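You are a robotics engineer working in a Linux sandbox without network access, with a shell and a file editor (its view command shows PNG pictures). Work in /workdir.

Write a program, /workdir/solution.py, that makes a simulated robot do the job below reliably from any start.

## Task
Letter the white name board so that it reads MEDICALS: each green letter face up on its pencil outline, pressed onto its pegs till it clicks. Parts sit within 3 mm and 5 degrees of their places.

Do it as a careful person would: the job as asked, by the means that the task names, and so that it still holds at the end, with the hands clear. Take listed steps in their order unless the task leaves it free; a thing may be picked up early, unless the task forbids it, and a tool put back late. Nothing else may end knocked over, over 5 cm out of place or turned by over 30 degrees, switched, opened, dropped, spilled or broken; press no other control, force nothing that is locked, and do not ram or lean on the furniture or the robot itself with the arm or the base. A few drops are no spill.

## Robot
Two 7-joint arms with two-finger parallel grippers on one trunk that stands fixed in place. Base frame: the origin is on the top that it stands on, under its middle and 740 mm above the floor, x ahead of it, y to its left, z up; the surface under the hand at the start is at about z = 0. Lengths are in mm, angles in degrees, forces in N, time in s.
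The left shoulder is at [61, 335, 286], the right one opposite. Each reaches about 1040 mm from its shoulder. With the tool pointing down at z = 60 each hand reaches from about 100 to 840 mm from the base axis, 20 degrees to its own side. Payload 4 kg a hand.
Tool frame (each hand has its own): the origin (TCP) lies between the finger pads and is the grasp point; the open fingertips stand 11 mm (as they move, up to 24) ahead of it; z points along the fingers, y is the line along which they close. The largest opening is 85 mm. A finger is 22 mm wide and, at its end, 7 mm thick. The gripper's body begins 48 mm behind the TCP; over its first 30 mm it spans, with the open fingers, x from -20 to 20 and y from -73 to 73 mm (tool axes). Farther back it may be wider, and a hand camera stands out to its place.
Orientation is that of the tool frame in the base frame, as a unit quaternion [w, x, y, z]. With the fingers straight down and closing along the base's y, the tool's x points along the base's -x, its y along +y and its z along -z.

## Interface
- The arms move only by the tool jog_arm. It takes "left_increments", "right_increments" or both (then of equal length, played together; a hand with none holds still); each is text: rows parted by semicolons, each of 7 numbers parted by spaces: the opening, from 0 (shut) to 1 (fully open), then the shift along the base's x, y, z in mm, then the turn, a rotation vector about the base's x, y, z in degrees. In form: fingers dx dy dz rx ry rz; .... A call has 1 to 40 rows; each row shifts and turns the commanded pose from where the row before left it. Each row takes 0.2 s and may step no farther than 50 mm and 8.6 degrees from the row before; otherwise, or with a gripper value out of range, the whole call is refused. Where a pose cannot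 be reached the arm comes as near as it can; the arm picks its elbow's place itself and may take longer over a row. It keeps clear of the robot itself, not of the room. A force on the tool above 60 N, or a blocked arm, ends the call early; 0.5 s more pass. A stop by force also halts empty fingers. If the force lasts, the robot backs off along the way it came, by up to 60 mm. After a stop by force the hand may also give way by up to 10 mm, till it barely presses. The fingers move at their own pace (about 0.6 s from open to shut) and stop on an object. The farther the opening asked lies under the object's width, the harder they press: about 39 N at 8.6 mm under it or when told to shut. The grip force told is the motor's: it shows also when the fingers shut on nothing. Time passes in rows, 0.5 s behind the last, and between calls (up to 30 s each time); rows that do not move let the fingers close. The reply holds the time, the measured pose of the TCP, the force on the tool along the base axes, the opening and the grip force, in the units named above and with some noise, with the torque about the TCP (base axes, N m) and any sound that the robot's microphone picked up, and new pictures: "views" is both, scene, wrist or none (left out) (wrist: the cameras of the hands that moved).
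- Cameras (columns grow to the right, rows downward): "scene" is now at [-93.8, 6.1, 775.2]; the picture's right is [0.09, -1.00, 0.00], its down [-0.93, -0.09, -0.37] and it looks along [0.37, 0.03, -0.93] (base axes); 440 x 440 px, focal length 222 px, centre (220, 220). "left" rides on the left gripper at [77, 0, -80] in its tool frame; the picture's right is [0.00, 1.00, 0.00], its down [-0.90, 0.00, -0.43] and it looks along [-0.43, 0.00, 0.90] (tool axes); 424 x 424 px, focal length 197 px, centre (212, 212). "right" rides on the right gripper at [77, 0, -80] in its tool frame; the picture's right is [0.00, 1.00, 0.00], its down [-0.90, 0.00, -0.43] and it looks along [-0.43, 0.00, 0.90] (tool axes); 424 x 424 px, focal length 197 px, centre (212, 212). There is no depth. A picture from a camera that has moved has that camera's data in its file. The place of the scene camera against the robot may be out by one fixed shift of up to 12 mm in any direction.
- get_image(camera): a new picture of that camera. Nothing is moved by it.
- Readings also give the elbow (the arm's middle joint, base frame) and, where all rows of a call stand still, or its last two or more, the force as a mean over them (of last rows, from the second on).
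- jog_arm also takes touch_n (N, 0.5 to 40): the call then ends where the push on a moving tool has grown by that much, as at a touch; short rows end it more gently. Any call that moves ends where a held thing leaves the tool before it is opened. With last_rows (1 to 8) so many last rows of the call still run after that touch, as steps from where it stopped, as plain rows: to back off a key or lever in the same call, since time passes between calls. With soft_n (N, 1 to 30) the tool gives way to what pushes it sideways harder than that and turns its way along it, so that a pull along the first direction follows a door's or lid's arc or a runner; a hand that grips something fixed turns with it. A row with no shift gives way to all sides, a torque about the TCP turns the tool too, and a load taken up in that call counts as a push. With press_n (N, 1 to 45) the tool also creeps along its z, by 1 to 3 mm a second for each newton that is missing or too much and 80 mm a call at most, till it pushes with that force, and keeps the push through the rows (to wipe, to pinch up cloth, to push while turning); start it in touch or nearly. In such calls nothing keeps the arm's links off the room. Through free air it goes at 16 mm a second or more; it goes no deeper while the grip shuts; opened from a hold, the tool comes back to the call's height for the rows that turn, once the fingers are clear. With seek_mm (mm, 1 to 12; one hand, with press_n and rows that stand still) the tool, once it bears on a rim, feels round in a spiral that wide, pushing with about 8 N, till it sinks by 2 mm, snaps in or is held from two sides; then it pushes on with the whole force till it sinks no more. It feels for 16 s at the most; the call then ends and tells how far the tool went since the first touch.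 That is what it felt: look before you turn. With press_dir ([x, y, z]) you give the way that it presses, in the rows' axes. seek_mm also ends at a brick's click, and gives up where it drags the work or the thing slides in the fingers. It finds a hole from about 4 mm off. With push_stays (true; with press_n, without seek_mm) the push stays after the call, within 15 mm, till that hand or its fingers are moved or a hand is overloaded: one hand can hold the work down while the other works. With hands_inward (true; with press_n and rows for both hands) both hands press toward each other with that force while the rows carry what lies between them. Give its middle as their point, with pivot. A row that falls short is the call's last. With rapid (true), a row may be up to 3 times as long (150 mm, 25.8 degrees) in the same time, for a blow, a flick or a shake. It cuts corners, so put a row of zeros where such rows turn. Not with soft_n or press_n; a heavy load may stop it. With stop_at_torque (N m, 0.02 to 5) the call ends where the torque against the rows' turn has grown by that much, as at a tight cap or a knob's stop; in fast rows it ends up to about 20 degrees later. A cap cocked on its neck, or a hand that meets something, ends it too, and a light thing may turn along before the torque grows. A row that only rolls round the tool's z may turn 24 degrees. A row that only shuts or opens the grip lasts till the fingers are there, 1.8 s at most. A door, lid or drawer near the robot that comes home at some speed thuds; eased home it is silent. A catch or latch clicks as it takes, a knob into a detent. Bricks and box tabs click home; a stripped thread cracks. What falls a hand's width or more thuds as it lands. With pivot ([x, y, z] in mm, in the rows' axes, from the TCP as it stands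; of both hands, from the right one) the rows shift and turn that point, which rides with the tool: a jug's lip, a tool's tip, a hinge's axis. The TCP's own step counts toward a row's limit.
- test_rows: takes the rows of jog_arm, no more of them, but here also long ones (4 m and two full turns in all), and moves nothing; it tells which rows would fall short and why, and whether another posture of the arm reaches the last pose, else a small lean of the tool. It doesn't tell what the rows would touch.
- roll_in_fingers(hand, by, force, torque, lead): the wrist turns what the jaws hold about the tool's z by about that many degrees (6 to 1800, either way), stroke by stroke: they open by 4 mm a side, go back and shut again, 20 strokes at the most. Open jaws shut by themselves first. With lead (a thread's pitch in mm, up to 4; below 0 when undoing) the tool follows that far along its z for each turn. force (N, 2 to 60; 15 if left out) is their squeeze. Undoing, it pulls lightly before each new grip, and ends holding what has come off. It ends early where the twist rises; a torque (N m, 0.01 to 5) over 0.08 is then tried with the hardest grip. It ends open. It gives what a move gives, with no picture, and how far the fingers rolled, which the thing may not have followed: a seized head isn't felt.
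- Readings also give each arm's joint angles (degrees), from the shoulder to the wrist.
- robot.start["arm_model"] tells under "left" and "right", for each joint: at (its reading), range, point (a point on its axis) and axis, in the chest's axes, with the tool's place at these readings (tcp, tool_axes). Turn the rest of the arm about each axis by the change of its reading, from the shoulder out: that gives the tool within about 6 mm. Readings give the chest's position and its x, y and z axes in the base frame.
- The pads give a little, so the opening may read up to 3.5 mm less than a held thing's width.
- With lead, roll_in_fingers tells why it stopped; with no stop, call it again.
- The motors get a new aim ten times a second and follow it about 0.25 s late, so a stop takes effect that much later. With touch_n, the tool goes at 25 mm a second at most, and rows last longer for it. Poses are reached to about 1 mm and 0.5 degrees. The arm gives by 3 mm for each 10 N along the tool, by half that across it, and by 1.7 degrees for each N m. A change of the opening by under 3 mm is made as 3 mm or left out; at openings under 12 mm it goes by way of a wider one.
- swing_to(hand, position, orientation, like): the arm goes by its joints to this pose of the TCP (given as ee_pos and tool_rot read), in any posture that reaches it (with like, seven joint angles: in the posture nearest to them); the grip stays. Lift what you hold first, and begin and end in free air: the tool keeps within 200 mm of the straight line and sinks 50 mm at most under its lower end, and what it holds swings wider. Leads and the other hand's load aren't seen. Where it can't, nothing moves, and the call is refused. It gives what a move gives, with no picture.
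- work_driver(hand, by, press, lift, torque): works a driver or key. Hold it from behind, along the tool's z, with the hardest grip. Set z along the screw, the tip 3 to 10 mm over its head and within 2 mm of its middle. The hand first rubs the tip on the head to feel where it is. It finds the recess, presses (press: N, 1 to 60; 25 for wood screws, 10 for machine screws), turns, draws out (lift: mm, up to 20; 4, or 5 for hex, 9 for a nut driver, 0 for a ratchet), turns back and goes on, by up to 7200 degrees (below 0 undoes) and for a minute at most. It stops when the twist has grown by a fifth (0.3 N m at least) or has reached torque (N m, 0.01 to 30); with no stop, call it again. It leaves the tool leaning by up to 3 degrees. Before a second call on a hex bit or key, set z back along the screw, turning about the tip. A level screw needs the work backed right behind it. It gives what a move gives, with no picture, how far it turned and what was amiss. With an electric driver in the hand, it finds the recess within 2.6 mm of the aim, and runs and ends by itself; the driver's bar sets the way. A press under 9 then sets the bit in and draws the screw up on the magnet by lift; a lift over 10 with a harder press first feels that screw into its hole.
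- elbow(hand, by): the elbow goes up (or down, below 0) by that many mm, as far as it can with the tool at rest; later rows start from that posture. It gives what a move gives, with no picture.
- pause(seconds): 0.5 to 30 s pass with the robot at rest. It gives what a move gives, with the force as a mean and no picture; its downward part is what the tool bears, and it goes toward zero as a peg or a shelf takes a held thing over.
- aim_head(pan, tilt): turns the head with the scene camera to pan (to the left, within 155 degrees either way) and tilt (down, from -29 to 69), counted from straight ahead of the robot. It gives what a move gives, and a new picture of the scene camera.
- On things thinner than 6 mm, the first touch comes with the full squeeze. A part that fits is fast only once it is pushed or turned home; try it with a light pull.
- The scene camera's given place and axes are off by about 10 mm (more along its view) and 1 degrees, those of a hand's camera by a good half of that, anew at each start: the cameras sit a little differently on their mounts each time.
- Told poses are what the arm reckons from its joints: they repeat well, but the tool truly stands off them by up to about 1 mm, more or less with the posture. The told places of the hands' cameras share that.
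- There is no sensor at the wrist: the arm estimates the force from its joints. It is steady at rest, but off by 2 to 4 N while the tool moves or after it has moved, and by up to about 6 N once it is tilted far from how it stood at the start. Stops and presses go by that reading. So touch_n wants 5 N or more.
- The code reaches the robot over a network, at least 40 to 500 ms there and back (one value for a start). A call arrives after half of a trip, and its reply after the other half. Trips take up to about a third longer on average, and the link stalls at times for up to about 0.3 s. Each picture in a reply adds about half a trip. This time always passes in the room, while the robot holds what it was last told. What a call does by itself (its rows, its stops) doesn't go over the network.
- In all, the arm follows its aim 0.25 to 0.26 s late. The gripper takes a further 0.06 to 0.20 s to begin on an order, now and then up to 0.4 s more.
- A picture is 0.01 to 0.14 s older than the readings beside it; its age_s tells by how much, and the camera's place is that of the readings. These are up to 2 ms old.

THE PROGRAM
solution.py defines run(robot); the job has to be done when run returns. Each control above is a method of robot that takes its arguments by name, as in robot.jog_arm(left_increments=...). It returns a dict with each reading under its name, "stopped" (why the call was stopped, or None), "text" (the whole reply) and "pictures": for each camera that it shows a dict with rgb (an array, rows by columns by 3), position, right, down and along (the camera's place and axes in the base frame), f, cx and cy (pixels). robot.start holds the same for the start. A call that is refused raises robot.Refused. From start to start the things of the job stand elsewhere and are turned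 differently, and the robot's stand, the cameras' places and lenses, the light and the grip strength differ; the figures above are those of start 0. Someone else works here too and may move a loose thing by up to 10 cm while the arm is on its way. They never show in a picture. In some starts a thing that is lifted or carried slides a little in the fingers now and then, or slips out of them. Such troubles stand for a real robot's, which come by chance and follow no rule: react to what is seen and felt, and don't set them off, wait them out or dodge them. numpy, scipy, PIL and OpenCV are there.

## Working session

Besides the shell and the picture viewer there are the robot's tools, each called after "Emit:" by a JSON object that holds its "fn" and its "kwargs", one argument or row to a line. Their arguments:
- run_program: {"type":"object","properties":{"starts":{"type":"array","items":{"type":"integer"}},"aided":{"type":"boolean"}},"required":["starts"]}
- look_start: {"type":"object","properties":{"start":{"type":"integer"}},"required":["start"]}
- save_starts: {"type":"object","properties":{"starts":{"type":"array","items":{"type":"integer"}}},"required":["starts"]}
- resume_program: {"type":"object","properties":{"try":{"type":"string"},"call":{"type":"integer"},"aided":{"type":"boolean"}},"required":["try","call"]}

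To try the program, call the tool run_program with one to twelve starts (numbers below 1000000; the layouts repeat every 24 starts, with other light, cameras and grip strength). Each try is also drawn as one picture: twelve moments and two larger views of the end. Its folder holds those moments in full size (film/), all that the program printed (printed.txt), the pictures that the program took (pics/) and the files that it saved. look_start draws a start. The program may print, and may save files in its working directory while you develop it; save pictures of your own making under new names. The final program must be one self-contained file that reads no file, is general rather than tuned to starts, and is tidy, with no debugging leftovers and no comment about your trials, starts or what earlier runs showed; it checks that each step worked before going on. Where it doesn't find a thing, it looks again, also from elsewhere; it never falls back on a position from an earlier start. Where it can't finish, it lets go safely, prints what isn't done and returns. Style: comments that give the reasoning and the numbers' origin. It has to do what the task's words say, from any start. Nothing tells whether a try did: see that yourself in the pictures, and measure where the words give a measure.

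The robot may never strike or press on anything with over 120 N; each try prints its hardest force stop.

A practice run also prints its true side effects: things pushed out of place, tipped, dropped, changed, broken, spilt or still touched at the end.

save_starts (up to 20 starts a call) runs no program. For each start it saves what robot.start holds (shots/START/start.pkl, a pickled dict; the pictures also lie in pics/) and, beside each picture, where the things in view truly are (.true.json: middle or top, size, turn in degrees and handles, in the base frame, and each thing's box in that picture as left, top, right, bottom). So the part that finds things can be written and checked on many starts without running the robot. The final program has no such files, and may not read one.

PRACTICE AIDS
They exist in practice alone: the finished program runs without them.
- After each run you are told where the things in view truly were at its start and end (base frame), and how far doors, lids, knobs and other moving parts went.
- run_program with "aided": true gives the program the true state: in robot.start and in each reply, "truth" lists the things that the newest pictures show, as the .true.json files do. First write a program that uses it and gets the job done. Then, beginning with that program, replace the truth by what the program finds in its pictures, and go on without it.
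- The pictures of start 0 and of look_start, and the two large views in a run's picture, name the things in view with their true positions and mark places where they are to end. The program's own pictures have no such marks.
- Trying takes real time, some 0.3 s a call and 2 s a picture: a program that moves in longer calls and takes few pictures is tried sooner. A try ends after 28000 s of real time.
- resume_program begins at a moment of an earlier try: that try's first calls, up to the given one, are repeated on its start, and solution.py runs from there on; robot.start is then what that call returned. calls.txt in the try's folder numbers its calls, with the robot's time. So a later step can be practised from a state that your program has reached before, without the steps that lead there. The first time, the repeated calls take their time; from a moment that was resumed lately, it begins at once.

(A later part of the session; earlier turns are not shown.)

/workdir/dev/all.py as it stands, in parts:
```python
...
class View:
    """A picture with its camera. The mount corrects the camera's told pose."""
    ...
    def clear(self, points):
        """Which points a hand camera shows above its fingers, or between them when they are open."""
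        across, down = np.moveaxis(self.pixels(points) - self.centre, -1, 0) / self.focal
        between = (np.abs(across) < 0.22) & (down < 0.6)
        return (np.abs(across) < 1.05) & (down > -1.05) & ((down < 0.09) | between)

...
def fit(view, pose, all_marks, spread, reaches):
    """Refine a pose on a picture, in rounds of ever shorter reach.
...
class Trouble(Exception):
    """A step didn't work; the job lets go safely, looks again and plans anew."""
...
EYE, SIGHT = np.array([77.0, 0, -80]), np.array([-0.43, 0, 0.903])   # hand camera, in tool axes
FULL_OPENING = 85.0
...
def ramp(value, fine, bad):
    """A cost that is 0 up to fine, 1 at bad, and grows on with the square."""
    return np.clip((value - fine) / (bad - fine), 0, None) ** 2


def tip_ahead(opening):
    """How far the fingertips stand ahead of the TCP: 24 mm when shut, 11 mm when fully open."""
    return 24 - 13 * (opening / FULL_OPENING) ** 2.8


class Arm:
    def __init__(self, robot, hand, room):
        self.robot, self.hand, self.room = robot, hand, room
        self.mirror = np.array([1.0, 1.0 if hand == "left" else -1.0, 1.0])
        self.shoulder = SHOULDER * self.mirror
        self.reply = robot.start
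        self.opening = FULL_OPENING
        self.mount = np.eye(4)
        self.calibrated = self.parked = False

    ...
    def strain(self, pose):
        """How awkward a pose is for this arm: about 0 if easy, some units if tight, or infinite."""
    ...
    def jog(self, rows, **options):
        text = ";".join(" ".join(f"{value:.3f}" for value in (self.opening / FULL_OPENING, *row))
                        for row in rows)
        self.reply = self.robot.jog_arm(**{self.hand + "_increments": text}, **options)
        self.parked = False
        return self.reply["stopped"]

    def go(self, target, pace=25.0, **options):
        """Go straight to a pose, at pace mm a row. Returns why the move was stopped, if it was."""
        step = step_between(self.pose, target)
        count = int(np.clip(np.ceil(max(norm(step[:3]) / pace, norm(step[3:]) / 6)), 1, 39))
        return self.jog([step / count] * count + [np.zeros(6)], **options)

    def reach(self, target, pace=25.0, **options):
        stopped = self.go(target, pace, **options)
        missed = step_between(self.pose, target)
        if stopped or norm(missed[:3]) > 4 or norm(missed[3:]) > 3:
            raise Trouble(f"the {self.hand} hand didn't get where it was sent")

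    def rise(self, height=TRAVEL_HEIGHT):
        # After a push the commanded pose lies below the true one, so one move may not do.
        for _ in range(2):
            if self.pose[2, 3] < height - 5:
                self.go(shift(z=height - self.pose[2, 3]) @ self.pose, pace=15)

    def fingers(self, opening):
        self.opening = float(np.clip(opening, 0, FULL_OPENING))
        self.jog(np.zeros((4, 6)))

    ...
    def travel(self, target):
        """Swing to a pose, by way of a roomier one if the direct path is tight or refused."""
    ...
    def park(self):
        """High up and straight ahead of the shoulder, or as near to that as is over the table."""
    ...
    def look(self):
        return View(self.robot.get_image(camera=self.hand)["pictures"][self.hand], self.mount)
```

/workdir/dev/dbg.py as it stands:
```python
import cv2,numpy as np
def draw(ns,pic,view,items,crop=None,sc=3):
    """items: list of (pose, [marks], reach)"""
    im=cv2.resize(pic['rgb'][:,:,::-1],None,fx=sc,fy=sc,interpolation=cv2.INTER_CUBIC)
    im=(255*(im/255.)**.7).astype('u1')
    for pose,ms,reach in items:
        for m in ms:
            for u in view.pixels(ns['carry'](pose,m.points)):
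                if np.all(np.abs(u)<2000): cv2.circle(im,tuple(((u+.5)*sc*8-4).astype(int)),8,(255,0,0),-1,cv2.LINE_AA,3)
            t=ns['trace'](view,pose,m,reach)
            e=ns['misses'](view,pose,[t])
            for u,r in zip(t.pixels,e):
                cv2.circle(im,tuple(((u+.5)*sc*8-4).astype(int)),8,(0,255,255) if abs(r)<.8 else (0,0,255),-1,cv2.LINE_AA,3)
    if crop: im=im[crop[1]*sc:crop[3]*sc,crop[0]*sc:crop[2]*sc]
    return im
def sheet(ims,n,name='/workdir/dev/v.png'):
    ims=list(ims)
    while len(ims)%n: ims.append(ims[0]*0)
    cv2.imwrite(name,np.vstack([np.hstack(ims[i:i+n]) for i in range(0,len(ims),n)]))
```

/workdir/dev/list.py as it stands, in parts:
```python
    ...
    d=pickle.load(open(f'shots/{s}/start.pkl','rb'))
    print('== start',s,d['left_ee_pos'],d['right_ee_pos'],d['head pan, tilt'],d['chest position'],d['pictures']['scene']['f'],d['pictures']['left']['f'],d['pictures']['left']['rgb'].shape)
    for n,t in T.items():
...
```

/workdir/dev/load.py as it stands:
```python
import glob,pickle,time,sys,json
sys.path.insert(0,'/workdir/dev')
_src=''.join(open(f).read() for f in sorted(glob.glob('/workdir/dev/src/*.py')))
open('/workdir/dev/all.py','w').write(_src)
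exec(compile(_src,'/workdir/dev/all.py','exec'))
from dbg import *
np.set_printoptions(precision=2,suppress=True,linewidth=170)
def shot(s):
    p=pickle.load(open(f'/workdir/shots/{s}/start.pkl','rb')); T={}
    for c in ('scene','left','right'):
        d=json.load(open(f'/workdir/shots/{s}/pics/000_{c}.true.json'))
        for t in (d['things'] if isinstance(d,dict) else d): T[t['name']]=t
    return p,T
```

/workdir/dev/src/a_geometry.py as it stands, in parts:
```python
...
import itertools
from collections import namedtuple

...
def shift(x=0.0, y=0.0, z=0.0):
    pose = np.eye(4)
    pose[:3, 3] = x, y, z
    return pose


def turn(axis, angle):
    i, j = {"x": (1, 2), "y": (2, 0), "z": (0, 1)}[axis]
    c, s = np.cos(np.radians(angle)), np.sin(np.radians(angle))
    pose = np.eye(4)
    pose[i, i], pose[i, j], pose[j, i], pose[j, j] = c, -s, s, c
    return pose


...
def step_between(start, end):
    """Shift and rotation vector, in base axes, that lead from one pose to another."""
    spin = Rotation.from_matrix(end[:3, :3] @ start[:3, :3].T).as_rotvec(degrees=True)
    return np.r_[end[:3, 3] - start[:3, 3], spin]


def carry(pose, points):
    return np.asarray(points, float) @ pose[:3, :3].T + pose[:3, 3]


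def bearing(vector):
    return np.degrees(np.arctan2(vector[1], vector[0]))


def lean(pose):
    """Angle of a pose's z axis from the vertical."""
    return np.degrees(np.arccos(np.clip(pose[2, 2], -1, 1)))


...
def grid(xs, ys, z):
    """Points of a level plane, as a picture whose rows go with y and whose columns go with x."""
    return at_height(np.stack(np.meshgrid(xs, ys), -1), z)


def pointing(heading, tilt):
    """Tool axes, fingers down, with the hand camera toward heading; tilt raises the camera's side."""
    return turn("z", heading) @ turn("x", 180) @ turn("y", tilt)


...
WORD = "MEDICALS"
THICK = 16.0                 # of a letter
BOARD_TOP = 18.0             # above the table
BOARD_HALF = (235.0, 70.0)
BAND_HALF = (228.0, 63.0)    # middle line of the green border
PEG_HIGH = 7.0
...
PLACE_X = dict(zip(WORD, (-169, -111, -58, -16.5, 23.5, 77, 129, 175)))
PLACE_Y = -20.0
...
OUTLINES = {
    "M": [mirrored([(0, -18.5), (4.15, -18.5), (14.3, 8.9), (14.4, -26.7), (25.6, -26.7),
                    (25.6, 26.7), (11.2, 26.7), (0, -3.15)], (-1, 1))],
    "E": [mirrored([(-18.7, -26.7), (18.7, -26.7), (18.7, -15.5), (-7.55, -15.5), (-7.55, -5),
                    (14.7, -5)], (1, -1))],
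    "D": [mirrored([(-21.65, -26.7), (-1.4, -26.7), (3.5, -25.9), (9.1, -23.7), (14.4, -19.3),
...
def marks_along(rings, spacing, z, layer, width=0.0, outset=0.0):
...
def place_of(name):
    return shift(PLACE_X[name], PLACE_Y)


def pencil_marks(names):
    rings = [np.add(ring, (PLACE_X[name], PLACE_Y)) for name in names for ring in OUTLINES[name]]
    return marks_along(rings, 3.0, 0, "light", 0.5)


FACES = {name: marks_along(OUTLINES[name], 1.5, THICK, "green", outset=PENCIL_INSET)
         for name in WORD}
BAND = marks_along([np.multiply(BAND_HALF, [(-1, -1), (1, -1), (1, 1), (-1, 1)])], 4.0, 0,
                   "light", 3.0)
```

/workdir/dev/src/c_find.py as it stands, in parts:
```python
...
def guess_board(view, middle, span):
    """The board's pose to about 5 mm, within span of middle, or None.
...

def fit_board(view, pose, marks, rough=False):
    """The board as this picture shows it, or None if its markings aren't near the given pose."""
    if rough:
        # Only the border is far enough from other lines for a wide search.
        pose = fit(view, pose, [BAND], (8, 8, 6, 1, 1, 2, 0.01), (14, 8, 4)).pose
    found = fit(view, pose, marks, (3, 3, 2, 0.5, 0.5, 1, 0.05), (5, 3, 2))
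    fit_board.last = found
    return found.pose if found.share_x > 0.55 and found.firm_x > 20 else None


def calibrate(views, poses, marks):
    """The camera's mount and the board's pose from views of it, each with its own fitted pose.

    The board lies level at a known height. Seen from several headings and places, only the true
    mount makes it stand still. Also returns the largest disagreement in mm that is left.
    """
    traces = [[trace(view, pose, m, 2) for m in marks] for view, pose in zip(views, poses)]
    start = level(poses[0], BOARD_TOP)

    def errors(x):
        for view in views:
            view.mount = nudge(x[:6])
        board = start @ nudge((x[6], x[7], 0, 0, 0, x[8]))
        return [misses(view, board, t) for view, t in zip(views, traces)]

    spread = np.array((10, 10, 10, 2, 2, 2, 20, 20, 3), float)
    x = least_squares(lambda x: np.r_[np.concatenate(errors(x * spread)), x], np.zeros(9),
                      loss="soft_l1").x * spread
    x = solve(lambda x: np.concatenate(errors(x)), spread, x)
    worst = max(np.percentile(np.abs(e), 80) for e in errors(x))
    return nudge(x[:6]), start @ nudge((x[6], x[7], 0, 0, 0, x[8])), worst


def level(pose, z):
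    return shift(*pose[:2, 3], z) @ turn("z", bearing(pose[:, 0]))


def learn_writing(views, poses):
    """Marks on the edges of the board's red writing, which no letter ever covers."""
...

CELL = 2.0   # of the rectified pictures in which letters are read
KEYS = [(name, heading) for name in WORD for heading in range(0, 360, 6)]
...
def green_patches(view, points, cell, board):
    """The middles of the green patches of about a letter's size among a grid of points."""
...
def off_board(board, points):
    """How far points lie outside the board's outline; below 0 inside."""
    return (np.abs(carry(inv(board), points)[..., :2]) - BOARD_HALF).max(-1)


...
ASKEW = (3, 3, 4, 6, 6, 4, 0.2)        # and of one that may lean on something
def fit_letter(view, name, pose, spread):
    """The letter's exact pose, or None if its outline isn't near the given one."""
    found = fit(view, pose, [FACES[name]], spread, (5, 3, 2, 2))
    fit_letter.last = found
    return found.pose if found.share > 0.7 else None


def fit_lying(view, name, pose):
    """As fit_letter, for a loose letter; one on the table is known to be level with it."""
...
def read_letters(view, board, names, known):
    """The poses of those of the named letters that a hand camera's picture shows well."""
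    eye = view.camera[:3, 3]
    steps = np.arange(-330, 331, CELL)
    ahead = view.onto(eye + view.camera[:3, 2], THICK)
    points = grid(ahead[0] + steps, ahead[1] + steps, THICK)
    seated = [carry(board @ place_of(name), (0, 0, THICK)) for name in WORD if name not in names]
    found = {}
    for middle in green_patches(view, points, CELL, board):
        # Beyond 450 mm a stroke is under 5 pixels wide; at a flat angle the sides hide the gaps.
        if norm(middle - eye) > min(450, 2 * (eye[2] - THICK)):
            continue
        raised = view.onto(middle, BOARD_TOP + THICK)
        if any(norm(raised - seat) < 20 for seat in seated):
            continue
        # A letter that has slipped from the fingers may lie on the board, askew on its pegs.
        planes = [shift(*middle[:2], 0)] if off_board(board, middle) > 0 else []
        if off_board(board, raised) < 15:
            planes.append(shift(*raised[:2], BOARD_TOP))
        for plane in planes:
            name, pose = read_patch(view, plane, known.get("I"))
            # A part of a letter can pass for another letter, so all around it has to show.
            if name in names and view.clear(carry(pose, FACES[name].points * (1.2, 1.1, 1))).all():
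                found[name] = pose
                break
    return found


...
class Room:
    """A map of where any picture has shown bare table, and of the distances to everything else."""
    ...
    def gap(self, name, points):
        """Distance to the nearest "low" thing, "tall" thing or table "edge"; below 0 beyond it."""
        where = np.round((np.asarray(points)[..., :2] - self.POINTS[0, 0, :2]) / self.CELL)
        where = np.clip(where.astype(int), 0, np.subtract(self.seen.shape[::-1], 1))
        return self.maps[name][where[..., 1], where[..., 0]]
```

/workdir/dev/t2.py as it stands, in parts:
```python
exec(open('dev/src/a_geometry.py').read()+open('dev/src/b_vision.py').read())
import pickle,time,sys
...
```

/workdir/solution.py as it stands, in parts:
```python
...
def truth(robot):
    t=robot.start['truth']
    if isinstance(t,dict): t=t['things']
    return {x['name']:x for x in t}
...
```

```bash
cd /workdir/dev/src; python3 - <<'E'
s=open('c_find.py').read()
s=s.replace('''            if name in names and view.clear(carry(pose, FACES[name].points * (1.2, 1.1, 1))).all():
''','''            if name and view.clear(carry(pose, FACES[name].points * (1.2, 1.1, 1))).all():
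''').replace('''                break
    return found
''','''                break
    return {name: pose for name, pose in found.items() if name in names}
''')
a=s.index('def fit_board'); b=s.index('def calibrate')
s=s[:a]+'''def fit_board(view, pose, marks, rough):
    """The board as this picture shows it, or None if its markings aren't near the given pose."""
    starts = [pose]
    if rough:
        # Only the border is far enough from other lines for a wide search. With its ends out of
        # the picture it says nothing about the place along the board, so several are tried.
        pose = fit(view, pose, [BAND], (8, 8, 6, 1, 1, 2, 0.01), (14, 8, 4)).pose
        starts = [pose @ shift(x) for x in range(-21, 22, 7)]
    best = max((fit(view, start, marks, (3, 3, 2, 0.4, 0.4, 1, 0.1), (5, 3, 2)) for start in starts),
               key=lambda found: found.firm_x)
    fit_board.last = best
    return best.pose if best.share_x > 0.55 and best.firm_x > 20 else None


'''+s[b:]
open('c_find.py','w').write(s)
E
cat > e_grips.py <<'E'


# ---------------------------------------------------------------- grips

# The point of a letter between the pads, the camera's heading there, the width between the pads,
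# and the cost of pressing the letter home in this grip (infinite: only fit for moving it about).
Grip = namedtuple("Grip", "x y heading width pressing")

# Across its height a letter is gripped where its top and bottom edges face each other, as near
# as can be to the middle between its two pegs. The fingers then stay out of the row of letters.
GRIP_X = {"M": 18, "E": -2, "D": -7, "I": 0, "C": 2.5, "A": -9, "L": -9, "S": 0}


def grips_of(name):
    grips = [Grip(GRIP_X[name], 0, heading, 54, 2 if name == "M" else 0) for heading in (0, 180)]
    if name == "M":
        # Its notches leave only the stems to grip that way, far from the middle. By its sides it
        # is held squarely, and the 13 mm to the E are enough for a finger.
        grips += [Grip(0, 0, heading, 52, 0) for heading in (90, 270)]
    for heading in range(15, 180, 15):
        u, v, _ = carry(turn("z", -heading), FACES[name].points).T
        for middle in sorted(range(-12, 13, 2), key=abs):
            under, beside = np.abs(u - middle) < 8, np.abs(u - middle) < 18
            low, high = v[beside].min(), v[beside].max()
            touches = u[under & (v < low + 0.5)], u[under & (v > high - 0.5)]
            # The two pads have to touch nearly opposite each other, or the letter twists out.
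            if all(map(len, touches)) and max(map(min, touches)) - min(map(max, touches)) < 7:
                x, y, _ = carry(turn("z", heading), (middle, (low + high) / 2, 0))
                grips += [Grip(x, y, heading + flip, high - low, np.inf) for flip in (0, 180)]
                break
    return grips


GRIPS = {name: grips_of(name) for name in WORD}
# The camera keeps 40 mm off the table down to a tilt of -30, the gripper's body up to 62.
TILTS = (0, 10, 20, -10, -20, -30, 32, 44, 54, 62)
STEEPEST_PRESS = 20
SLACK = 11.0   # by which the fingers are opened wider than a letter


def hold_for(grip, tilt, clearance):
    """The tool's pose in a letter's frame, with its fingertips that far above the letter's back."""
    sin, cos = np.sin(np.radians(tilt)), np.cos(np.radians(tilt))
    # A finger is 22 mm wide; tilted, it meets the letter with a corner that lies ahead of the TCP.
    height = clearance + tip_ahead(grip.width) * cos + 11 * abs(sin)
    return (shift(grip.x, grip.y, height) @ turn("z", grip.heading) @ shift(-9 * sin)
            @ pointing(0, tilt))


# The lying I is gripped by its ends at a tilt of -30 and set down, a quarter turn later, at 60.
# The TCP lies where a corner of the fingertips stays 2 mm above the table both times.
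ROLL_GRIP = Grip(0, 0, 0, 54, np.inf)
ROLL_HOLD = shift(-18.6, 0, 21.7) @ pointing(0, 60)

Plan = namedtuple("Plan", "cost arm name grip hold seat")


def seats_of(name):
    """A letter's place in the board's frame; the I and the S are the same upside down."""
    return [place_of(name) @ turn("z", flip) for flip in ((0, 180) if name in "IS" else (0,))]
E
cat > f_job.py <<'E'


# ---------------------------------------------------------------- the job

class Job:
    def __init__(self, robot):
        self.robot = robot
        self.room = Room()
        self.arms = [Arm(robot, hand, self.room) for hand in ("left", "right")]
        self.working = None      # the arm in use; the other one is parked
        self.holding = None      # the plan by which it holds a letter
        self.board = None
        self.writing = []
        self.loose = {}          # poses of the letters that have been read and are still to place
        self.placed = set()
        self.leads = []          # places that may be worth a look
        self.surveys = 0
        self.failures = Counter()

    @property
    def missing(self):
        return [name for name in WORD if name not in self.placed]

    # ------------------------------------------------------------ looking

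    def survey(self):
        """Take the arms out of the way; find the board and all green patches from the head."""
        if self.surveys == 0:
            for camera, picture in self.robot.start["pictures"].items():
                self.room.note(View(picture), None, camera != "scene")
        for arm in self.arms:
            arm.park()
        pan, tilt = self.robot.start["head pan, tilt"]
        # Later surveys turn the head as well, in case something lies outside the first picture.
        views = [View(self.robot.aim_head(pan=pan + aside, tilt=tilt)["pictures"]["scene"])
                 for aside in ((0,) if self.surveys == 0 else (-30, 30, 0))]
        self.surveys += 1
        for view in reversed(views):
            if self.board is None:
                self.board = guess_board(view, (450, 100), 650)
        if self.board is None:
            raise Trouble("the board isn't in sight")
        points = grid(np.arange(0, 1200, 4.0), np.arange(-900, 1100, 4.0), 10)
        self.leads = []
        for view in reversed(views):
            self.room.note(view, self.board, False)
            for point in green_patches(view, points, 4.0, self.board):
                if all(norm(point - lead) > 40 for lead in self.leads):
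                    self.leads.append(point)
        if self.surveys > 2:
            # What the head can't see may lie behind an arm or a tall thing: go over the table.
            self.leads += list(grid(np.arange(150, 1000, 170.0), np.arange(-680, 900, 170.0), 10)
                               .reshape(-1, 3))
        self.leads = [lead for lead in self.leads if self.room.gap("edge", lead) > 0]

    def aim(self, arms, point, distance, aside=0):
        """Have one of these arms look at a point from a distance; returns the picture.

        The camera is turned by about aside from where it is with the wrist in mid range.
        """
        options = []
        for arm, turned, tilt in itertools.product(arms, range(-150, 151, 30), (0, -15, 12, 50, 65)):
            pose = pointing(bearing(point - arm.shoulder) + turned, tilt)
            pose[:3, 3] = point - pose[:3, :3] @ (EYE + distance * SIGHT)
            # Straight down, glare whitens the letters: hence no tilts near the camera's own 25.
            cost = (arm.strain(pose) + abs(turned - aside) / 60 + abs(tilt) / 50
                    + self.change_cost(arm))
            if np.isfinite(cost):
                options.append((cost, arm, pose))
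        if not options:
            raise Trouble("no hand camera gets there")
        _, arm, pose = min(options, key=lambda option: option[0])
        if len(arms) > 1:
            self.engage(arm)
        arm.travel(pose)
        if arm.width < FULL_OPENING - 5:
            arm.fingers(FULL_OPENING)
        return arm.look()

    def change_cost(self, arm):
        return 0 if arm is self.working else 0.6 if arm.calibrated else 1.0

    def engage(self, arm):
        """Make this arm the working one, with its camera calibrated."""
        for other in self.arms:
            if other is not arm:
                other.park()
        self.working = arm
        if arm.calibrated:
            return
        views, poses = [], []
        # Headings well apart show the camera's offset, places well apart its turn.
        for x, distance, aside in ((0, 320, 0), (-110, 220, 70), (110, 220, -70)):
            views.append(self.aim([arm], carry(self.board, (x, 0, 0)), distance, aside))
            poses.append(self.see_board(views[-1]))
            if poses[-1] is None:
                self.board = None
                raise Trouble("the hand camera doesn't find the board")
        mount, board, worst = calibrate(views, poses, self.board_marks())
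        log("calibrated", arm.hand, step_between(np.eye(4), mount), step_between(np.eye(4), board), worst)
        if worst > 0.8:
            raise Trouble("the views of the board disagree")
        arm.mount, arm.calibrated, self.board = mount, True, board
        if not self.writing:
            self.writing = [learn_writing(views, [fit_board(view, board, self.board_marks(), False)
                                                  for view in views])]
        for view in views:
            self.note(view)

    def board_marks(self):
        return [BAND] + self.writing + [PENCIL[name] for name in self.missing]

    def see_board(self, view):
        """The board's pose in this picture, or None. It lies loose, so it is followed all along."""
        pose = fit_board(view, self.board, self.board_marks(), False)
        if pose is None:
            pose = fit_board(view, self.board, self.board_marks(), True)
        if pose is None:
            guess = guess_board(view, self.board[:2, 3], 130)
            pose = None if guess is None else fit_board(view, guess, self.board_marks(), True)
        log("board", fit_board.last[1:], None if pose is None else step_between(self.board, pose))
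        if pose is not None:
            self.board = level(pose, BOARD_TOP)
        return pose

    def note(self, view):
        """Take in what a hand camera's picture shows; returns the loose letters read in it."""
        self.room.note(view, self.board, True)
        letters = read_letters(view, self.board, self.missing, self.loose)
        log("read", {name: (pose[:3, 3].round(1).tolist(), round(lean(pose))) for name, pose in letters.items()})
        self.loose.update(letters)
        for pose in letters.values():
            self.leads = [lead for lead in self.leads if norm(lead[:2] - pose[:2, 3]) > 40]
        return letters

    def search(self):
        """Look at the likeliest place for a letter that hasn't been read yet."""
        seats = [carry(self.board @ place_of(name), (0, 0, 0)) for name in self.placed]
        self.leads = [lead for lead in self.leads if all(norm(lead - seat) > 40 for seat in seats)]
        if not self.leads:
            self.survey()
            return
        self.leads.sort(key=lambda lead: off_board(self.board, lead))
        lead = self.leads.pop(0)
        # Each survey's looks come from another side than those of the one before.
        self.note(self.aim(self.arms, lead, 250, (0, 60, -60, 120, -120)[(self.surveys - 1) % 5]))

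    # ------------------------------------------------------------ planning

    def obstacles(self, name):
        """Points on the edges of the board and of all other known letters."""
        poses = {other: pose for other, pose in self.loose.items() if other != name}
        poses.update({other: self.board @ place_of(other) for other in self.placed})
        return np.concatenate([carry(self.board, RIM)]
                              + [carry(pose, FACES[other].points) for other, pose in poses.items()])

    def pick_cost(self, arm, grip, tool, obstacles):
        """The cost of closing the fingers at this tool pose."""
        x, y, z = carry(inv(tool), obstacles).T
        # An open finger, 22 mm wide and 7 mm thick, with 3 mm to spare all round.
        beside = np.abs(np.abs(y) - (grip.width + SLACK + 7) / 2) < 6.5
        blocked = (beside & (np.abs(x) < 14) & (z < tip_ahead(grip.width) + 1)).any()
        return arm.strain(tool) + 20 * blocked

    def direct_plans(self, name, pose):
        """The ways to take a letter from a pose straight to its place."""
        obstacles = self.obstacles(name)
        for arm, grip, tilt, seat in itertools.product(self.arms, GRIPS[name], TILTS, seats_of(name)):
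            if np.isfinite(grip.pressing) and abs(tilt) <= STEEPEST_PRESS:
                hold = hold_for(grip, tilt, self.clearance(pose))
                cost = (grip.pressing + abs(tilt) / 10 + arm.strain(self.board @ seat @ hold)
                        + self.failures[name, arm.hand, grip])
                if np.isfinite(cost):
                    cost += self.pick_cost(arm, grip, pose @ hold, obstacles) + self.change_cost(arm)
                    yield Plan(cost, arm, name, grip, hold, seat)

    def clearance(self, pose):
        """How far the fingertips stay above a letter's back: on the board they clear the pegs."""
        return 3.0 if pose[2, 3] < 8 else PEG_HIGH + 1.5

    def relay_plans(self, name, pose):
        """The ways to pick a letter up in order to set it down elsewhere on the table."""
        obstacles = self.obstacles(name)
        if lean(pose) > 60:
            holds = [(ROLL_GRIP, ROLL_HOLD, 0)]
            # If the fingers or the camera have no room for the roll, the lying I is moved first.
            upright = inv(pose) @ shift(*carry(pose, (0, 0, THICK / 2))[:2]) @ turn("z", bearing(pose[:, 2]))
            holds += [(grip, upright @ hold_for(grip, tilt, 3.0), 6 + abs(tilt) / 20)
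                      for grip in GRIPS[name][:2] for tilt in TILTS]
        else:
            holds = [(grip, hold_for(grip, tilt, self.clearance(pose)),
                      4 + abs(tilt) / 20 + 0.5 * np.isinf(grip.pressing))
                     for grip in GRIPS[name] for tilt in TILTS]
        for arm, (grip, hold, cost) in itertools.product(self.arms, holds):
            cost += (self.pick_cost(arm, grip, pose @ hold, obstacles) + self.change_cost(arm)
                     + self.failures[name, arm.hand, grip])
            yield Plan(cost, arm, name, grip, hold, None)

    def best_plan(self, name):
        pose = self.loose[name]
        plans = list(self.direct_plans(name, pose)) if lean(pose) < 60 else []
        if not any(plan.cost < 4 for plan in plans):
            plans += self.relay_plans(name, pose)
        return min(plans, key=lambda plan: plan.cost)

    def best_spot(self, plan, resting, shunned):
        """A free place on the table for the held letter, from which its next move is easy.

        Resting is the letter's pose, as it is to lie, at the base frame's origin.
        """
        arm = plan.arm
        taken = np.concatenate([self.obstacles(plan.name), np.reshape(self.leads + shunned, (-1, 3))])
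        spots = grid(np.arange(150, 800, 25.0), np.arange(-600, 800, 25.0), 0).reshape(-1, 3)
        free = np.minimum(self.room.gap("low", spots),
                          norm(spots[:, None, :2] - taken[::3, :2], axis=-1).min(1))
        out = norm((spots - arm.shoulder)[:, :2], axis=1)
        # A letter with the open fingers round it takes up 45 mm to each side.
        costs = (ramp(free, 85, 60) + 9 * (free < 50) + 50 * (off_board(self.board, spots) < 40)
                 + ramp(np.abs(out - 520), 80, 200) + norm(spots - arm.pose[:3, 3], axis=1) / 500)
        if lean(resting) > 60:
            onward = [(other, ROLL_HOLD, 0.6 * (other is not arm)) for other in self.arms]
        else:
            onward = [(other, hold, grip.pressing + abs(tilt) / 10 + 0.6 * (other is not arm)
                       + other.strain(self.board @ seat @ hold))
                      for other, grip, tilt, seat in itertools.product(
                          self.arms, GRIPS[plan.name][:4], (0, 10, 20, -10, -20), seats_of(plan.name))
                      for hold in [hold_for(grip, tilt, 3.0)]]
            onward = sorted(onward, key=lambda option: option[2])[:4]
        options = []
        for k, heading in itertools.product(np.argsort(costs)[:80:2], range(0, 360, 20)):
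            pose = shift(*spots[k]) @ turn("z", heading) @ resting
            cost = costs[k] + arm.strain(pose @ plan.hold)
            if np.isfinite(cost):
                then = min(other.strain(pose @ hold) + extra for other, hold, extra in onward)
                options.append((cost + min(then, 20), pose))
        if not options:
            raise Trouble("there is no spot to set a letter down")
        return min(options, key=lambda option: option[0])[1]

    # ------------------------------------------------------------ handling

    def fetch(self, plan):
        """Pick a letter up. Tells whether it did; if the letter lies elsewhere, it is to plan anew."""
        arm, name = plan.arm, plan.name
        planned = self.loose[name]
        arm.travel(shift(z=72) @ planned @ plan.hold)
        arm.fingers(plan.grip.width + SLACK)
        view = arm.look()
        pose = self.note(view).get(name)
        if pose is None and lean(planned) < 60:
            pose = fit_lying(view, name, planned)
        if pose is None:
            del self.loose[name]
            self.leads.append(planned[:3, 3])
            self.failures[name, arm.hand, plan.grip] += 0.5
            self.note(self.aim([arm], planned[:3, 3], 280))
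            return False
        if name in "IS" and pose[:3, 1] @ planned[:3, 1] < 0 and lean(pose) < 60:
            pose = pose @ turn("z", 180)
        self.loose[name] = pose
        moved = step_between(planned, pose)
        log("hover", name, moved)
        tool = pose @ plan.hold
        if (norm(moved[:3]) > 12 or norm(moved[3:]) > 12
                or self.pick_cost(arm, plan.grip, tool, self.obstacles(name)) > plan.cost + 3):
            return False
        if norm(moved[:3]) > 3 or norm(moved[3:]) > 3:
            arm.reach(shift(z=60) @ tool)
        del self.loose[name]
        self.leads.append(pose[:3, 3])
        self.failures[name, arm.hand, plan.grip] += 2
        arm.reach(tool, pace=5, touch_n=8)
        arm.fingers(0)
        self.holding = plan
        log("grip", name, arm.width, plan.grip.width)
        if abs(arm.width - plan.grip.width + 0.5) > (3 if plan.seat is not None else 8):
            arm.fingers(arm.width + SLACK if arm.width > 10 else plan.grip.width + SLACK)
            self.holding = None
            raise Trouble(f"the fingers didn't close on the {name}")
        arm.rise()
        self.check_grip()
        self.leads.pop()
        self.failures[name, arm.hand, plan.grip] -= 2
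        return True

    def check_grip(self):
        plan = self.holding
        if plan.arm.width < 0.5 * plan.grip.width:
            raise Trouble(f"the {plan.name} slipped out of the fingers")

    def in_hand(self, view, held):
        """The held letter's pose in the tool's frame; it may have slid since it was last seen."""
        arm, name = self.holding.arm, self.holding.name
        expected = arm.pose @ held
        pose = fit_letter(view, name, expected, (2, 2, 1.5, 1, 1, 2, 0.3))
        log("hand", name, fit_letter.last[1:], step_between(held, inv(arm.pose) @ fit_letter.last.pose))
        if pose is None:
            raise Trouble(f"the {name} can't be made out in the fingers")
        return inv(arm.pose) @ pose

    def set_down(self, resting):
        """Put the held letter on a free spot of the table."""
        plan, shunned = self.holding, []
        arm = plan.arm
        for _ in range(4):
            spot = self.best_spot(plan, resting, shunned)
            log("spot", spot[:3, 3], bearing(spot[:, 1]) - 90)
            tool = spot @ plan.hold
            arm.travel(shift(z=72) @ tool)
            self.check_grip()
            if not arm.go(shift(z=8) @ tool, pace=5, touch_n=8):
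                arm.go(shift(z=-3) @ tool, pace=1, touch_n=5)
            self.check_grip()
            log("down", step_between(tool, arm.pose))
            if arm.pose[2, 3] < tool[2, 3] + 7:
                arm.fingers(arm.width + SLACK)
                self.holding = None
                arm.rise()
                self.loose[plan.name] = spot
                return
            shunned += [spot[:3, 3]] * 3
        raise Trouble(f"no spot took the {plan.name}")

    def line_up(self, held, height):
        """Bring the held letter's back to a height over its place; returns its pose in the hand.

        Letter and board are measured in the same picture, so the arm's own errors drop out.
        """
        plan = self.holding
        arm = plan.arm
        for _ in range(6):
            self.check_grip()
            view = arm.look()
            board = self.see_board(view)
            if board is None:
                raise Trouble("the board isn't where it was")
            held = self.in_hand(view, held)
            goal = board @ plan.seat @ shift(z=height)
            miss = step_between(arm.pose @ held, goal)
            log("miss", plan.name, miss)
            if norm(miss[:2]) < 0.4 and abs(miss[5]) < 0.7 and abs(miss[2]) < 1.5:
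                break
            if norm(miss[:2]) > 6:
                arm.go(shift(z=max(-miss[2], 25)) @ goal @ inv(held))
            arm.go(goal @ inv(held), pace=5, touch_n=8)
        return held, height - miss[2]

    def seat(self):
        plan = self.holding
        arm = plan.arm
        arm.travel(shift(z=54) @ self.board @ plan.seat @ plan.hold)
        held, height = self.line_up(inv(plan.hold), PEG_HIGH + 3)
        home = shift(z=-height) @ arm.pose
        experiment(self, arm, plan, held, home)

    def step(self):
        """Do the next thing that needs doing."""
        if self.board is None:
            self.survey()
            return
        plans = [plan for plan in map(self.best_plan, self.loose) if np.isfinite(plan.cost)]
        plan = min(plans, key=lambda plan: plan.cost, default=None)
        unread = len(self.missing) > len(self.loose)
        if plan is None or (unread and self.leads and plan.cost > 4):
            self.search()
        elif not plan.arm.calibrated:
            self.engage(plan.arm)
        else:
            log("PLAN", plan.name, plan.arm.hand, round(plan.cost, 2), plan.grip, plan.seat is not None)
            self.engage(plan.arm)
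            lying = self.loose[plan.name]
            if not self.fetch(plan):
                return
            if plan.seat is not None:
                self.seat()
            elif lean(lying) > 60 and plan.hold is not ROLL_HOLD:
                self.set_down(shift(-THICK / 2, 0, 6.5) @ turn("y", 90))
            else:
                self.set_down(np.eye(4))
E
python3 - <<'E'
s=open('a_geometry.py').read()
s=s.replace("from collections import namedtuple","from collections import Counter, namedtuple")
a=s.index('def pencil_marks'); b=s.index('FACES =')
s=s[:a]+s[b:]
s=s.replace('''BAND = marks_along([np.multiply(BAND_HALF, [(-1, -1), (1, -1), (1, 1), (-1, 1)])], 4.0, 0,
                   "light", 3.0)
''','''PENCIL = {name: marks_along([np.add(ring, (PLACE_X[name], PLACE_Y)) for ring in OUTLINES[name]],
                            3.0, 0, "light", 0.5) for name in WORD}
CORNERS = [(-1, -1), (1, -1), (1, 1), (-1, 1)]
BAND = marks_along([np.multiply(BAND_HALF, CORNERS)], 4.0, 0, "light", 3.0)
RIM = marks_along([np.multiply(BOARD_HALF, CORNERS)], 3.0, 0, None).points
''')
open('a_geometry.py','w').write(s)
E
cd /workdir; cat > dev/debug.py <<'E'


# ================= development only =================
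import pickle, traceback
np.set_printoptions(precision=2, suppress=True, linewidth=200)
class Rec:
    def __init__(s, robot):
        s._r = robot; s.start = robot.start; s.Refused = robot.Refused; s.calls = [('start', {}, robot.start)]; s.t = 0; s.truth = {}
    def __getattr__(s, name):
        def call(**kw):
            try:
                r = getattr(s._r, name)(**kw)
            except s._r.Refused as e:
                print('   REFUSED', name, e, kw.get('position')); s.calls.append((name, kw, str(e))); raise
            s.calls.append((name, kw, r)); s.t = r.get('t', s.t)
            odd = {k: v for k, v in r.items() if not k.startswith(('left_', 'right_', 'chest', 'head', 'pictures', 'text', 'taken', 'truth')) and k != 't' and v}
            if odd: print('   #%d' % (len(s.calls) - 1), name, odd)
            if name == 'swing_to':
                q = np.array(r[kw['hand'] + '_joint angles'])
                if np.abs(q - kw['like']).max() > 10: print('   POSTURE', q, np.array(kw['like']))
            for t in r.get('truth') or []: s.truth[t['name']] = t
            return r
        return call
REC = None
def log(*a):
    if REC is not None: print('[%d t%.0f]' % (len(REC.calls) - 1, REC.t), *[np.array(x) if isinstance(x, tuple) and x and isinstance(x[0], (float, np.floating)) and not hasattr(x, '_fields') else x for x in a])
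def recorded(main):
    def run(robot):
        global REC
        REC = Rec(robot)
        try:
            main(REC)
        except Exception:
            print(traceback.format_exc())
        finally:
            pickle.dump(REC.calls, open('calls.pkl', 'wb'))
    return run
E
cat > dev/x1.py <<'E'
def show(arm, home, tag):
    h = arm.hand; r = arm.reply
    print('    ', tag, step_between(home, arm.pose), r.get(h + '_mean force', r[h + '_contact_force']), r[h + '_moment'], arm.width, r['t'])
def experiment(job, arm, plan, held, home):
    arm.go(shift(z=-2) @ home, pace=1, touch_n=6); show(arm, home, 'touch')
    for k in range(14):
        arm.jog([[0, 0, -1, 0, 0, 0], np.zeros(6), np.zeros(6)]); show(arm, home, 'push')
        if arm.reply[arm.hand + '_contact_force'][2] > 36 or 'click' in arm.reply['text']: break
    print(arm.reply['text'])
    view = arm.look(); board = job.see_board(view); held = job.in_hand(view, held)
    print('SEATED?', step_between(board @ plan.seat, arm.pose @ held))
    arm.fingers(arm.width + 6); job.holding = None
    arm.rise(); job.placed.add(plan.name)
    view = arm.look(); board = job.see_board(view)
    fit_letter(view, plan.name, board @ plan.seat, ASKEW); f = fit_letter.last
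    print('AFTER', plan.name, step_between(np.eye(4), inv(board @ plan.seat) @ f.pose), f[1:], REC.truth.get('letter ' + plan.name.lower()))
def main(robot):
    job = Job(robot)
    for _ in range(30):
        if not job.missing: break
        job.step()
run = recorded(main)
E
cat dev/src/*.py dev/debug.py dev/x1.py > solution.py; python3 -c "import solution"; python3 dev/t5.py 2>&1 | grep -E '!!!|Error'; python3 - <<'E'
exec(open('/workdir/dev/load.py').read())
for n in WORD: print(n,[(g.heading,round(g.width)) for g in GRIPS[n] if g.heading<180])
E
```

```text
1r C:4/-0 I_:4/180!!! E:4/-0 A:3/0 0.2s
5r M:5/-0 I_:1/-180!!! A:1/-0 0.1s
12r E:3/0 M:4/-0 I_:3/180!!! 0.1s
13r C:7/0 L:419/153!!! I_:7/180!!! A:8/-0 0.2s
14r C:7/1 I_:10/-179!!! E:10/0 A:10/-0 0.1s
16l I_:11/180!!! M:3/-1 D:2/-1 S:2/-1 L:6/-0 0.2s
17l I_:14/180!!! C:7/2 A:8/1 M:4/1 S:2/-1 0.2s
18r E:8/1 A:9/1 I_:9/180!!! 0.1s
21r C:3/0 E:2/1 A:2/1 I_:2/-179!!! M:2/-0 0.2s
22r C:1/1 E:3/0 A:3/1 I_:5/-179!!! 0.2s
004_start0 1 I_:5/-179!!! 0.1s
004_start0 14 I_:6/180!!! 0.1s
M [(0, 54), (90, 52), (45, 72), (90, 52), (135, 72)]
E [(0, 54), (30, 63), (90, 38), (150, 63)]
D [(0, 54), (15, 57), (30, 58), (45, 57), (90, 44), (135, 57), (150, 58), (165, 57)]
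I [(0, 54), (15, 54), (90, 13), (165, 54)]
C [(0, 54), (15, 53), (30, 52), (45, 51), (60, 49), (120, 49), (135, 51), (150, 52), (165, 53)]
A [(0, 54), (30, 60), (150, 60)]
L [(0, 54), (30, 62), (90, 12), (165, 54)]
S [(0, 54), (15, 54), (30, 53), (45, 51), (105, 38), (120, 38), (135, 51), (150, 53), (165, 54)]
```

Emit:
{"fn": "run_program", "kwargs": {
  "starts": [0],
  "aided": true
}}

```text
start 0: the program ran to its end; ended at 212 s after 128 calls; force stops 0; side effects: letter i is still touched; picture: runs/007_start0/film.png
truly, at the start (base frame, mm): name board middle [206.0, -38.0, 13.0], turned -83.0 degrees; letter m middle [402.0, -133.0, 8.0], turned 145.0 degrees; letter e middle [546.0, -142.0, 8.0], turned -65.0 degrees; letter d middle [331.0, 397.0, 8.0], turned 163.0 degrees; letter i middle [349.0, -5.0, 7.0], turned 163.0 degrees; letter c middle [357.0, -275.0, 8.0], turned 60.0 degrees; letter a middle [453.0, -248.0, 8.0], turned -30.0 degrees; letter l middle [424.0, 125.0, 8.0], turned 94.0 degrees; letter s middle [509.0, 89.0, 8.0], turned -1.0 degrees; cross screwdriver middle [348.0, -405.0, 15.0], turned -180.0 degrees; steel parts dish middle [640.0, -20.0, 21.0], turned 90.0 degrees; spring clamp middle [670.0, 181.0, 12.0], turned -110.0 degrees; name slat middle [468.0, -540.0, 6.0], turned -90.0 degrees; hours slat middle [406.0, -550.0, 6.0], turned -90.0 degrees; insulating tape middle [660.0, -190.0, 10.0], turned 90.0 degrees; door sign board middle [293.0, -590.0, 12.0], turned -90.0 degrees
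truly, at the end (base frame, mm): name board middle [206.0, -38.0, 13.0], turned -83.0 degrees; letter m middle [167.0, 128.0, 26.0], turned -83.0 degrees; letter e middle [546.0, -142.0, 8.0], turned -65.0 degrees; letter d middle [331.0, 397.0, 8.0], turned 163.0 degrees; letter i middle [409.0, 12.0, 101.0], turned -67.0 degrees; letter c middle [189.0, -63.0, 26.0], turned -83.0 degrees; letter a middle [196.0, -116.0, 29.0], turned -87.0 degrees; letter l middle [424.0, 125.0, 8.0], turned 94.0 degrees; letter s middle [509.0, 89.0, 8.0], turned -1.0 degrees; steel parts dish middle [640.0, -20.0, 21.0], turned 90.0 degrees; spring clamp middle [670.0, 181.0, 12.0], turned -110.0 degrees; insulating tape middle [660.0, -190.0, 10.0], turned 90.0 degrees; cross screwdriver middle [348.0, -405.0, 15.0], turned -180.0 degrees; duct tape middle [640.0, 380.0, 24.0], turned 90.0 degrees
.31, 0.09, 0.24]
right_grip_width: 54.5
right_finger_force: 38.9
right_joint angles: [63.6, 30.4, -1.0, 131.4, 10.7, 27.5, 22.7]
right_elbow: [159.0, -141.9, 649.1]
right joints allow a turn about the tool's z of: [220.0, -220.0]
chest position: [-0.1, -0.1, 285.8]
chest axes: [[1.0, 0.0, 0.0002], [0.0, 1.0, -0.0001], [-0.0002, 0.0001, 1.0]]
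head pan, tilt: [5.3, 68.3]
[115 t190] board [  0.31   0.72 128.42] [-0.1  -0.01  0.1  -0.01  0.06 -0.03]
[115 t190] hand A [ 0.96  0.93 86.46] [-1.99 -0.8  -4.72  3.74 -8.48  1.01]
SEATED? [-0.03 -0.09  5.6  -8.82  3.1  -1.62]
   #116 jog_arm {"right joints allow a turn about the tool's z of": [230.0, -220.0]}
   #117 jog_arm {"right joints allow a turn about the tool's z of": [260.0, -230.0]}
   #118 jog_arm {"right joints allow a turn about the tool's z of": [260.0, -230.0]}
[119 t195] board [  0.53   0.93 215.77] [ 0.11 -0.09  0.09 -0.    0.07  0.01]
AFTER A [ 0.81 -0.01  0.28 -5.49  6.82 -3.33] (np.float64(0.9781021897810219), np.float64(0.9600700466609491), np.float64(89.16665014256792)) {'name': 'letter a', 'centre': [196.0, -116.0, 29.0], 'size': [50.0, 54.0, 16.0], 'yaw': -87.0, 'tilt': 9, 'foot_top_z': [16.0, 43.0]}
[119 t195] PLAN I right 3.28 Grip(x=0, y=0, heading=0, width=54, pressing=inf) False
   #121 jog_arm {"right joints allow a turn about the tool's z of": [230.0, -140.0]}
[122 t200] read {'I': ([354.5, -8.5, 6.5], 90)}
[122 t200] hover I [-1.72 -1.05  0.   -0.    0.    0.75]
   #123 jog_arm {"right joints allow a turn about the tool's z of": [220.0, -150.0]}
   #124 jog_arm {"right joints allow a turn about the tool's z of": [220.0, -150.0]}
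[124 t206] grip I 54.0 54
   #125 jog_arm {"right joints allow a turn about the tool's z of": [230.0, -140.0]}
[125 t207] spot [500.  25.   0.] 59.99999999999997
   REFUSED swing_to it found no way there; nothing moved [490.7, 8.89192748960944, 93.7]
   REFUSED swing_to it found no way there; nothing moved [490.7, 8.89192748960944, 93.7]
Traceback (most recent call last):
  File "solution.py", line 1256, in run
    main(REC)
    ~~~~^^^^^
  File "solution.py", line 1282, in main
    job.step()
    ~~~~~~~~^^
  File "solution.py", line 1224, in step
    self.set_down(np.eye(4))
    ~~~~~~~~~~~~~^^^^^^^^^^^
  File "solution.py", line 1154, in set_down
    arm.travel(shift(z=72) @ tool)
    ~~~~~~~~~~^^^^^^^^^^^^^^^^^^^^
  File "solution.py", line 770, in travel
    raise Trouble(f"the {self.hand} arm found no way")
<run_path>.Trouble: the right arm found no way
```

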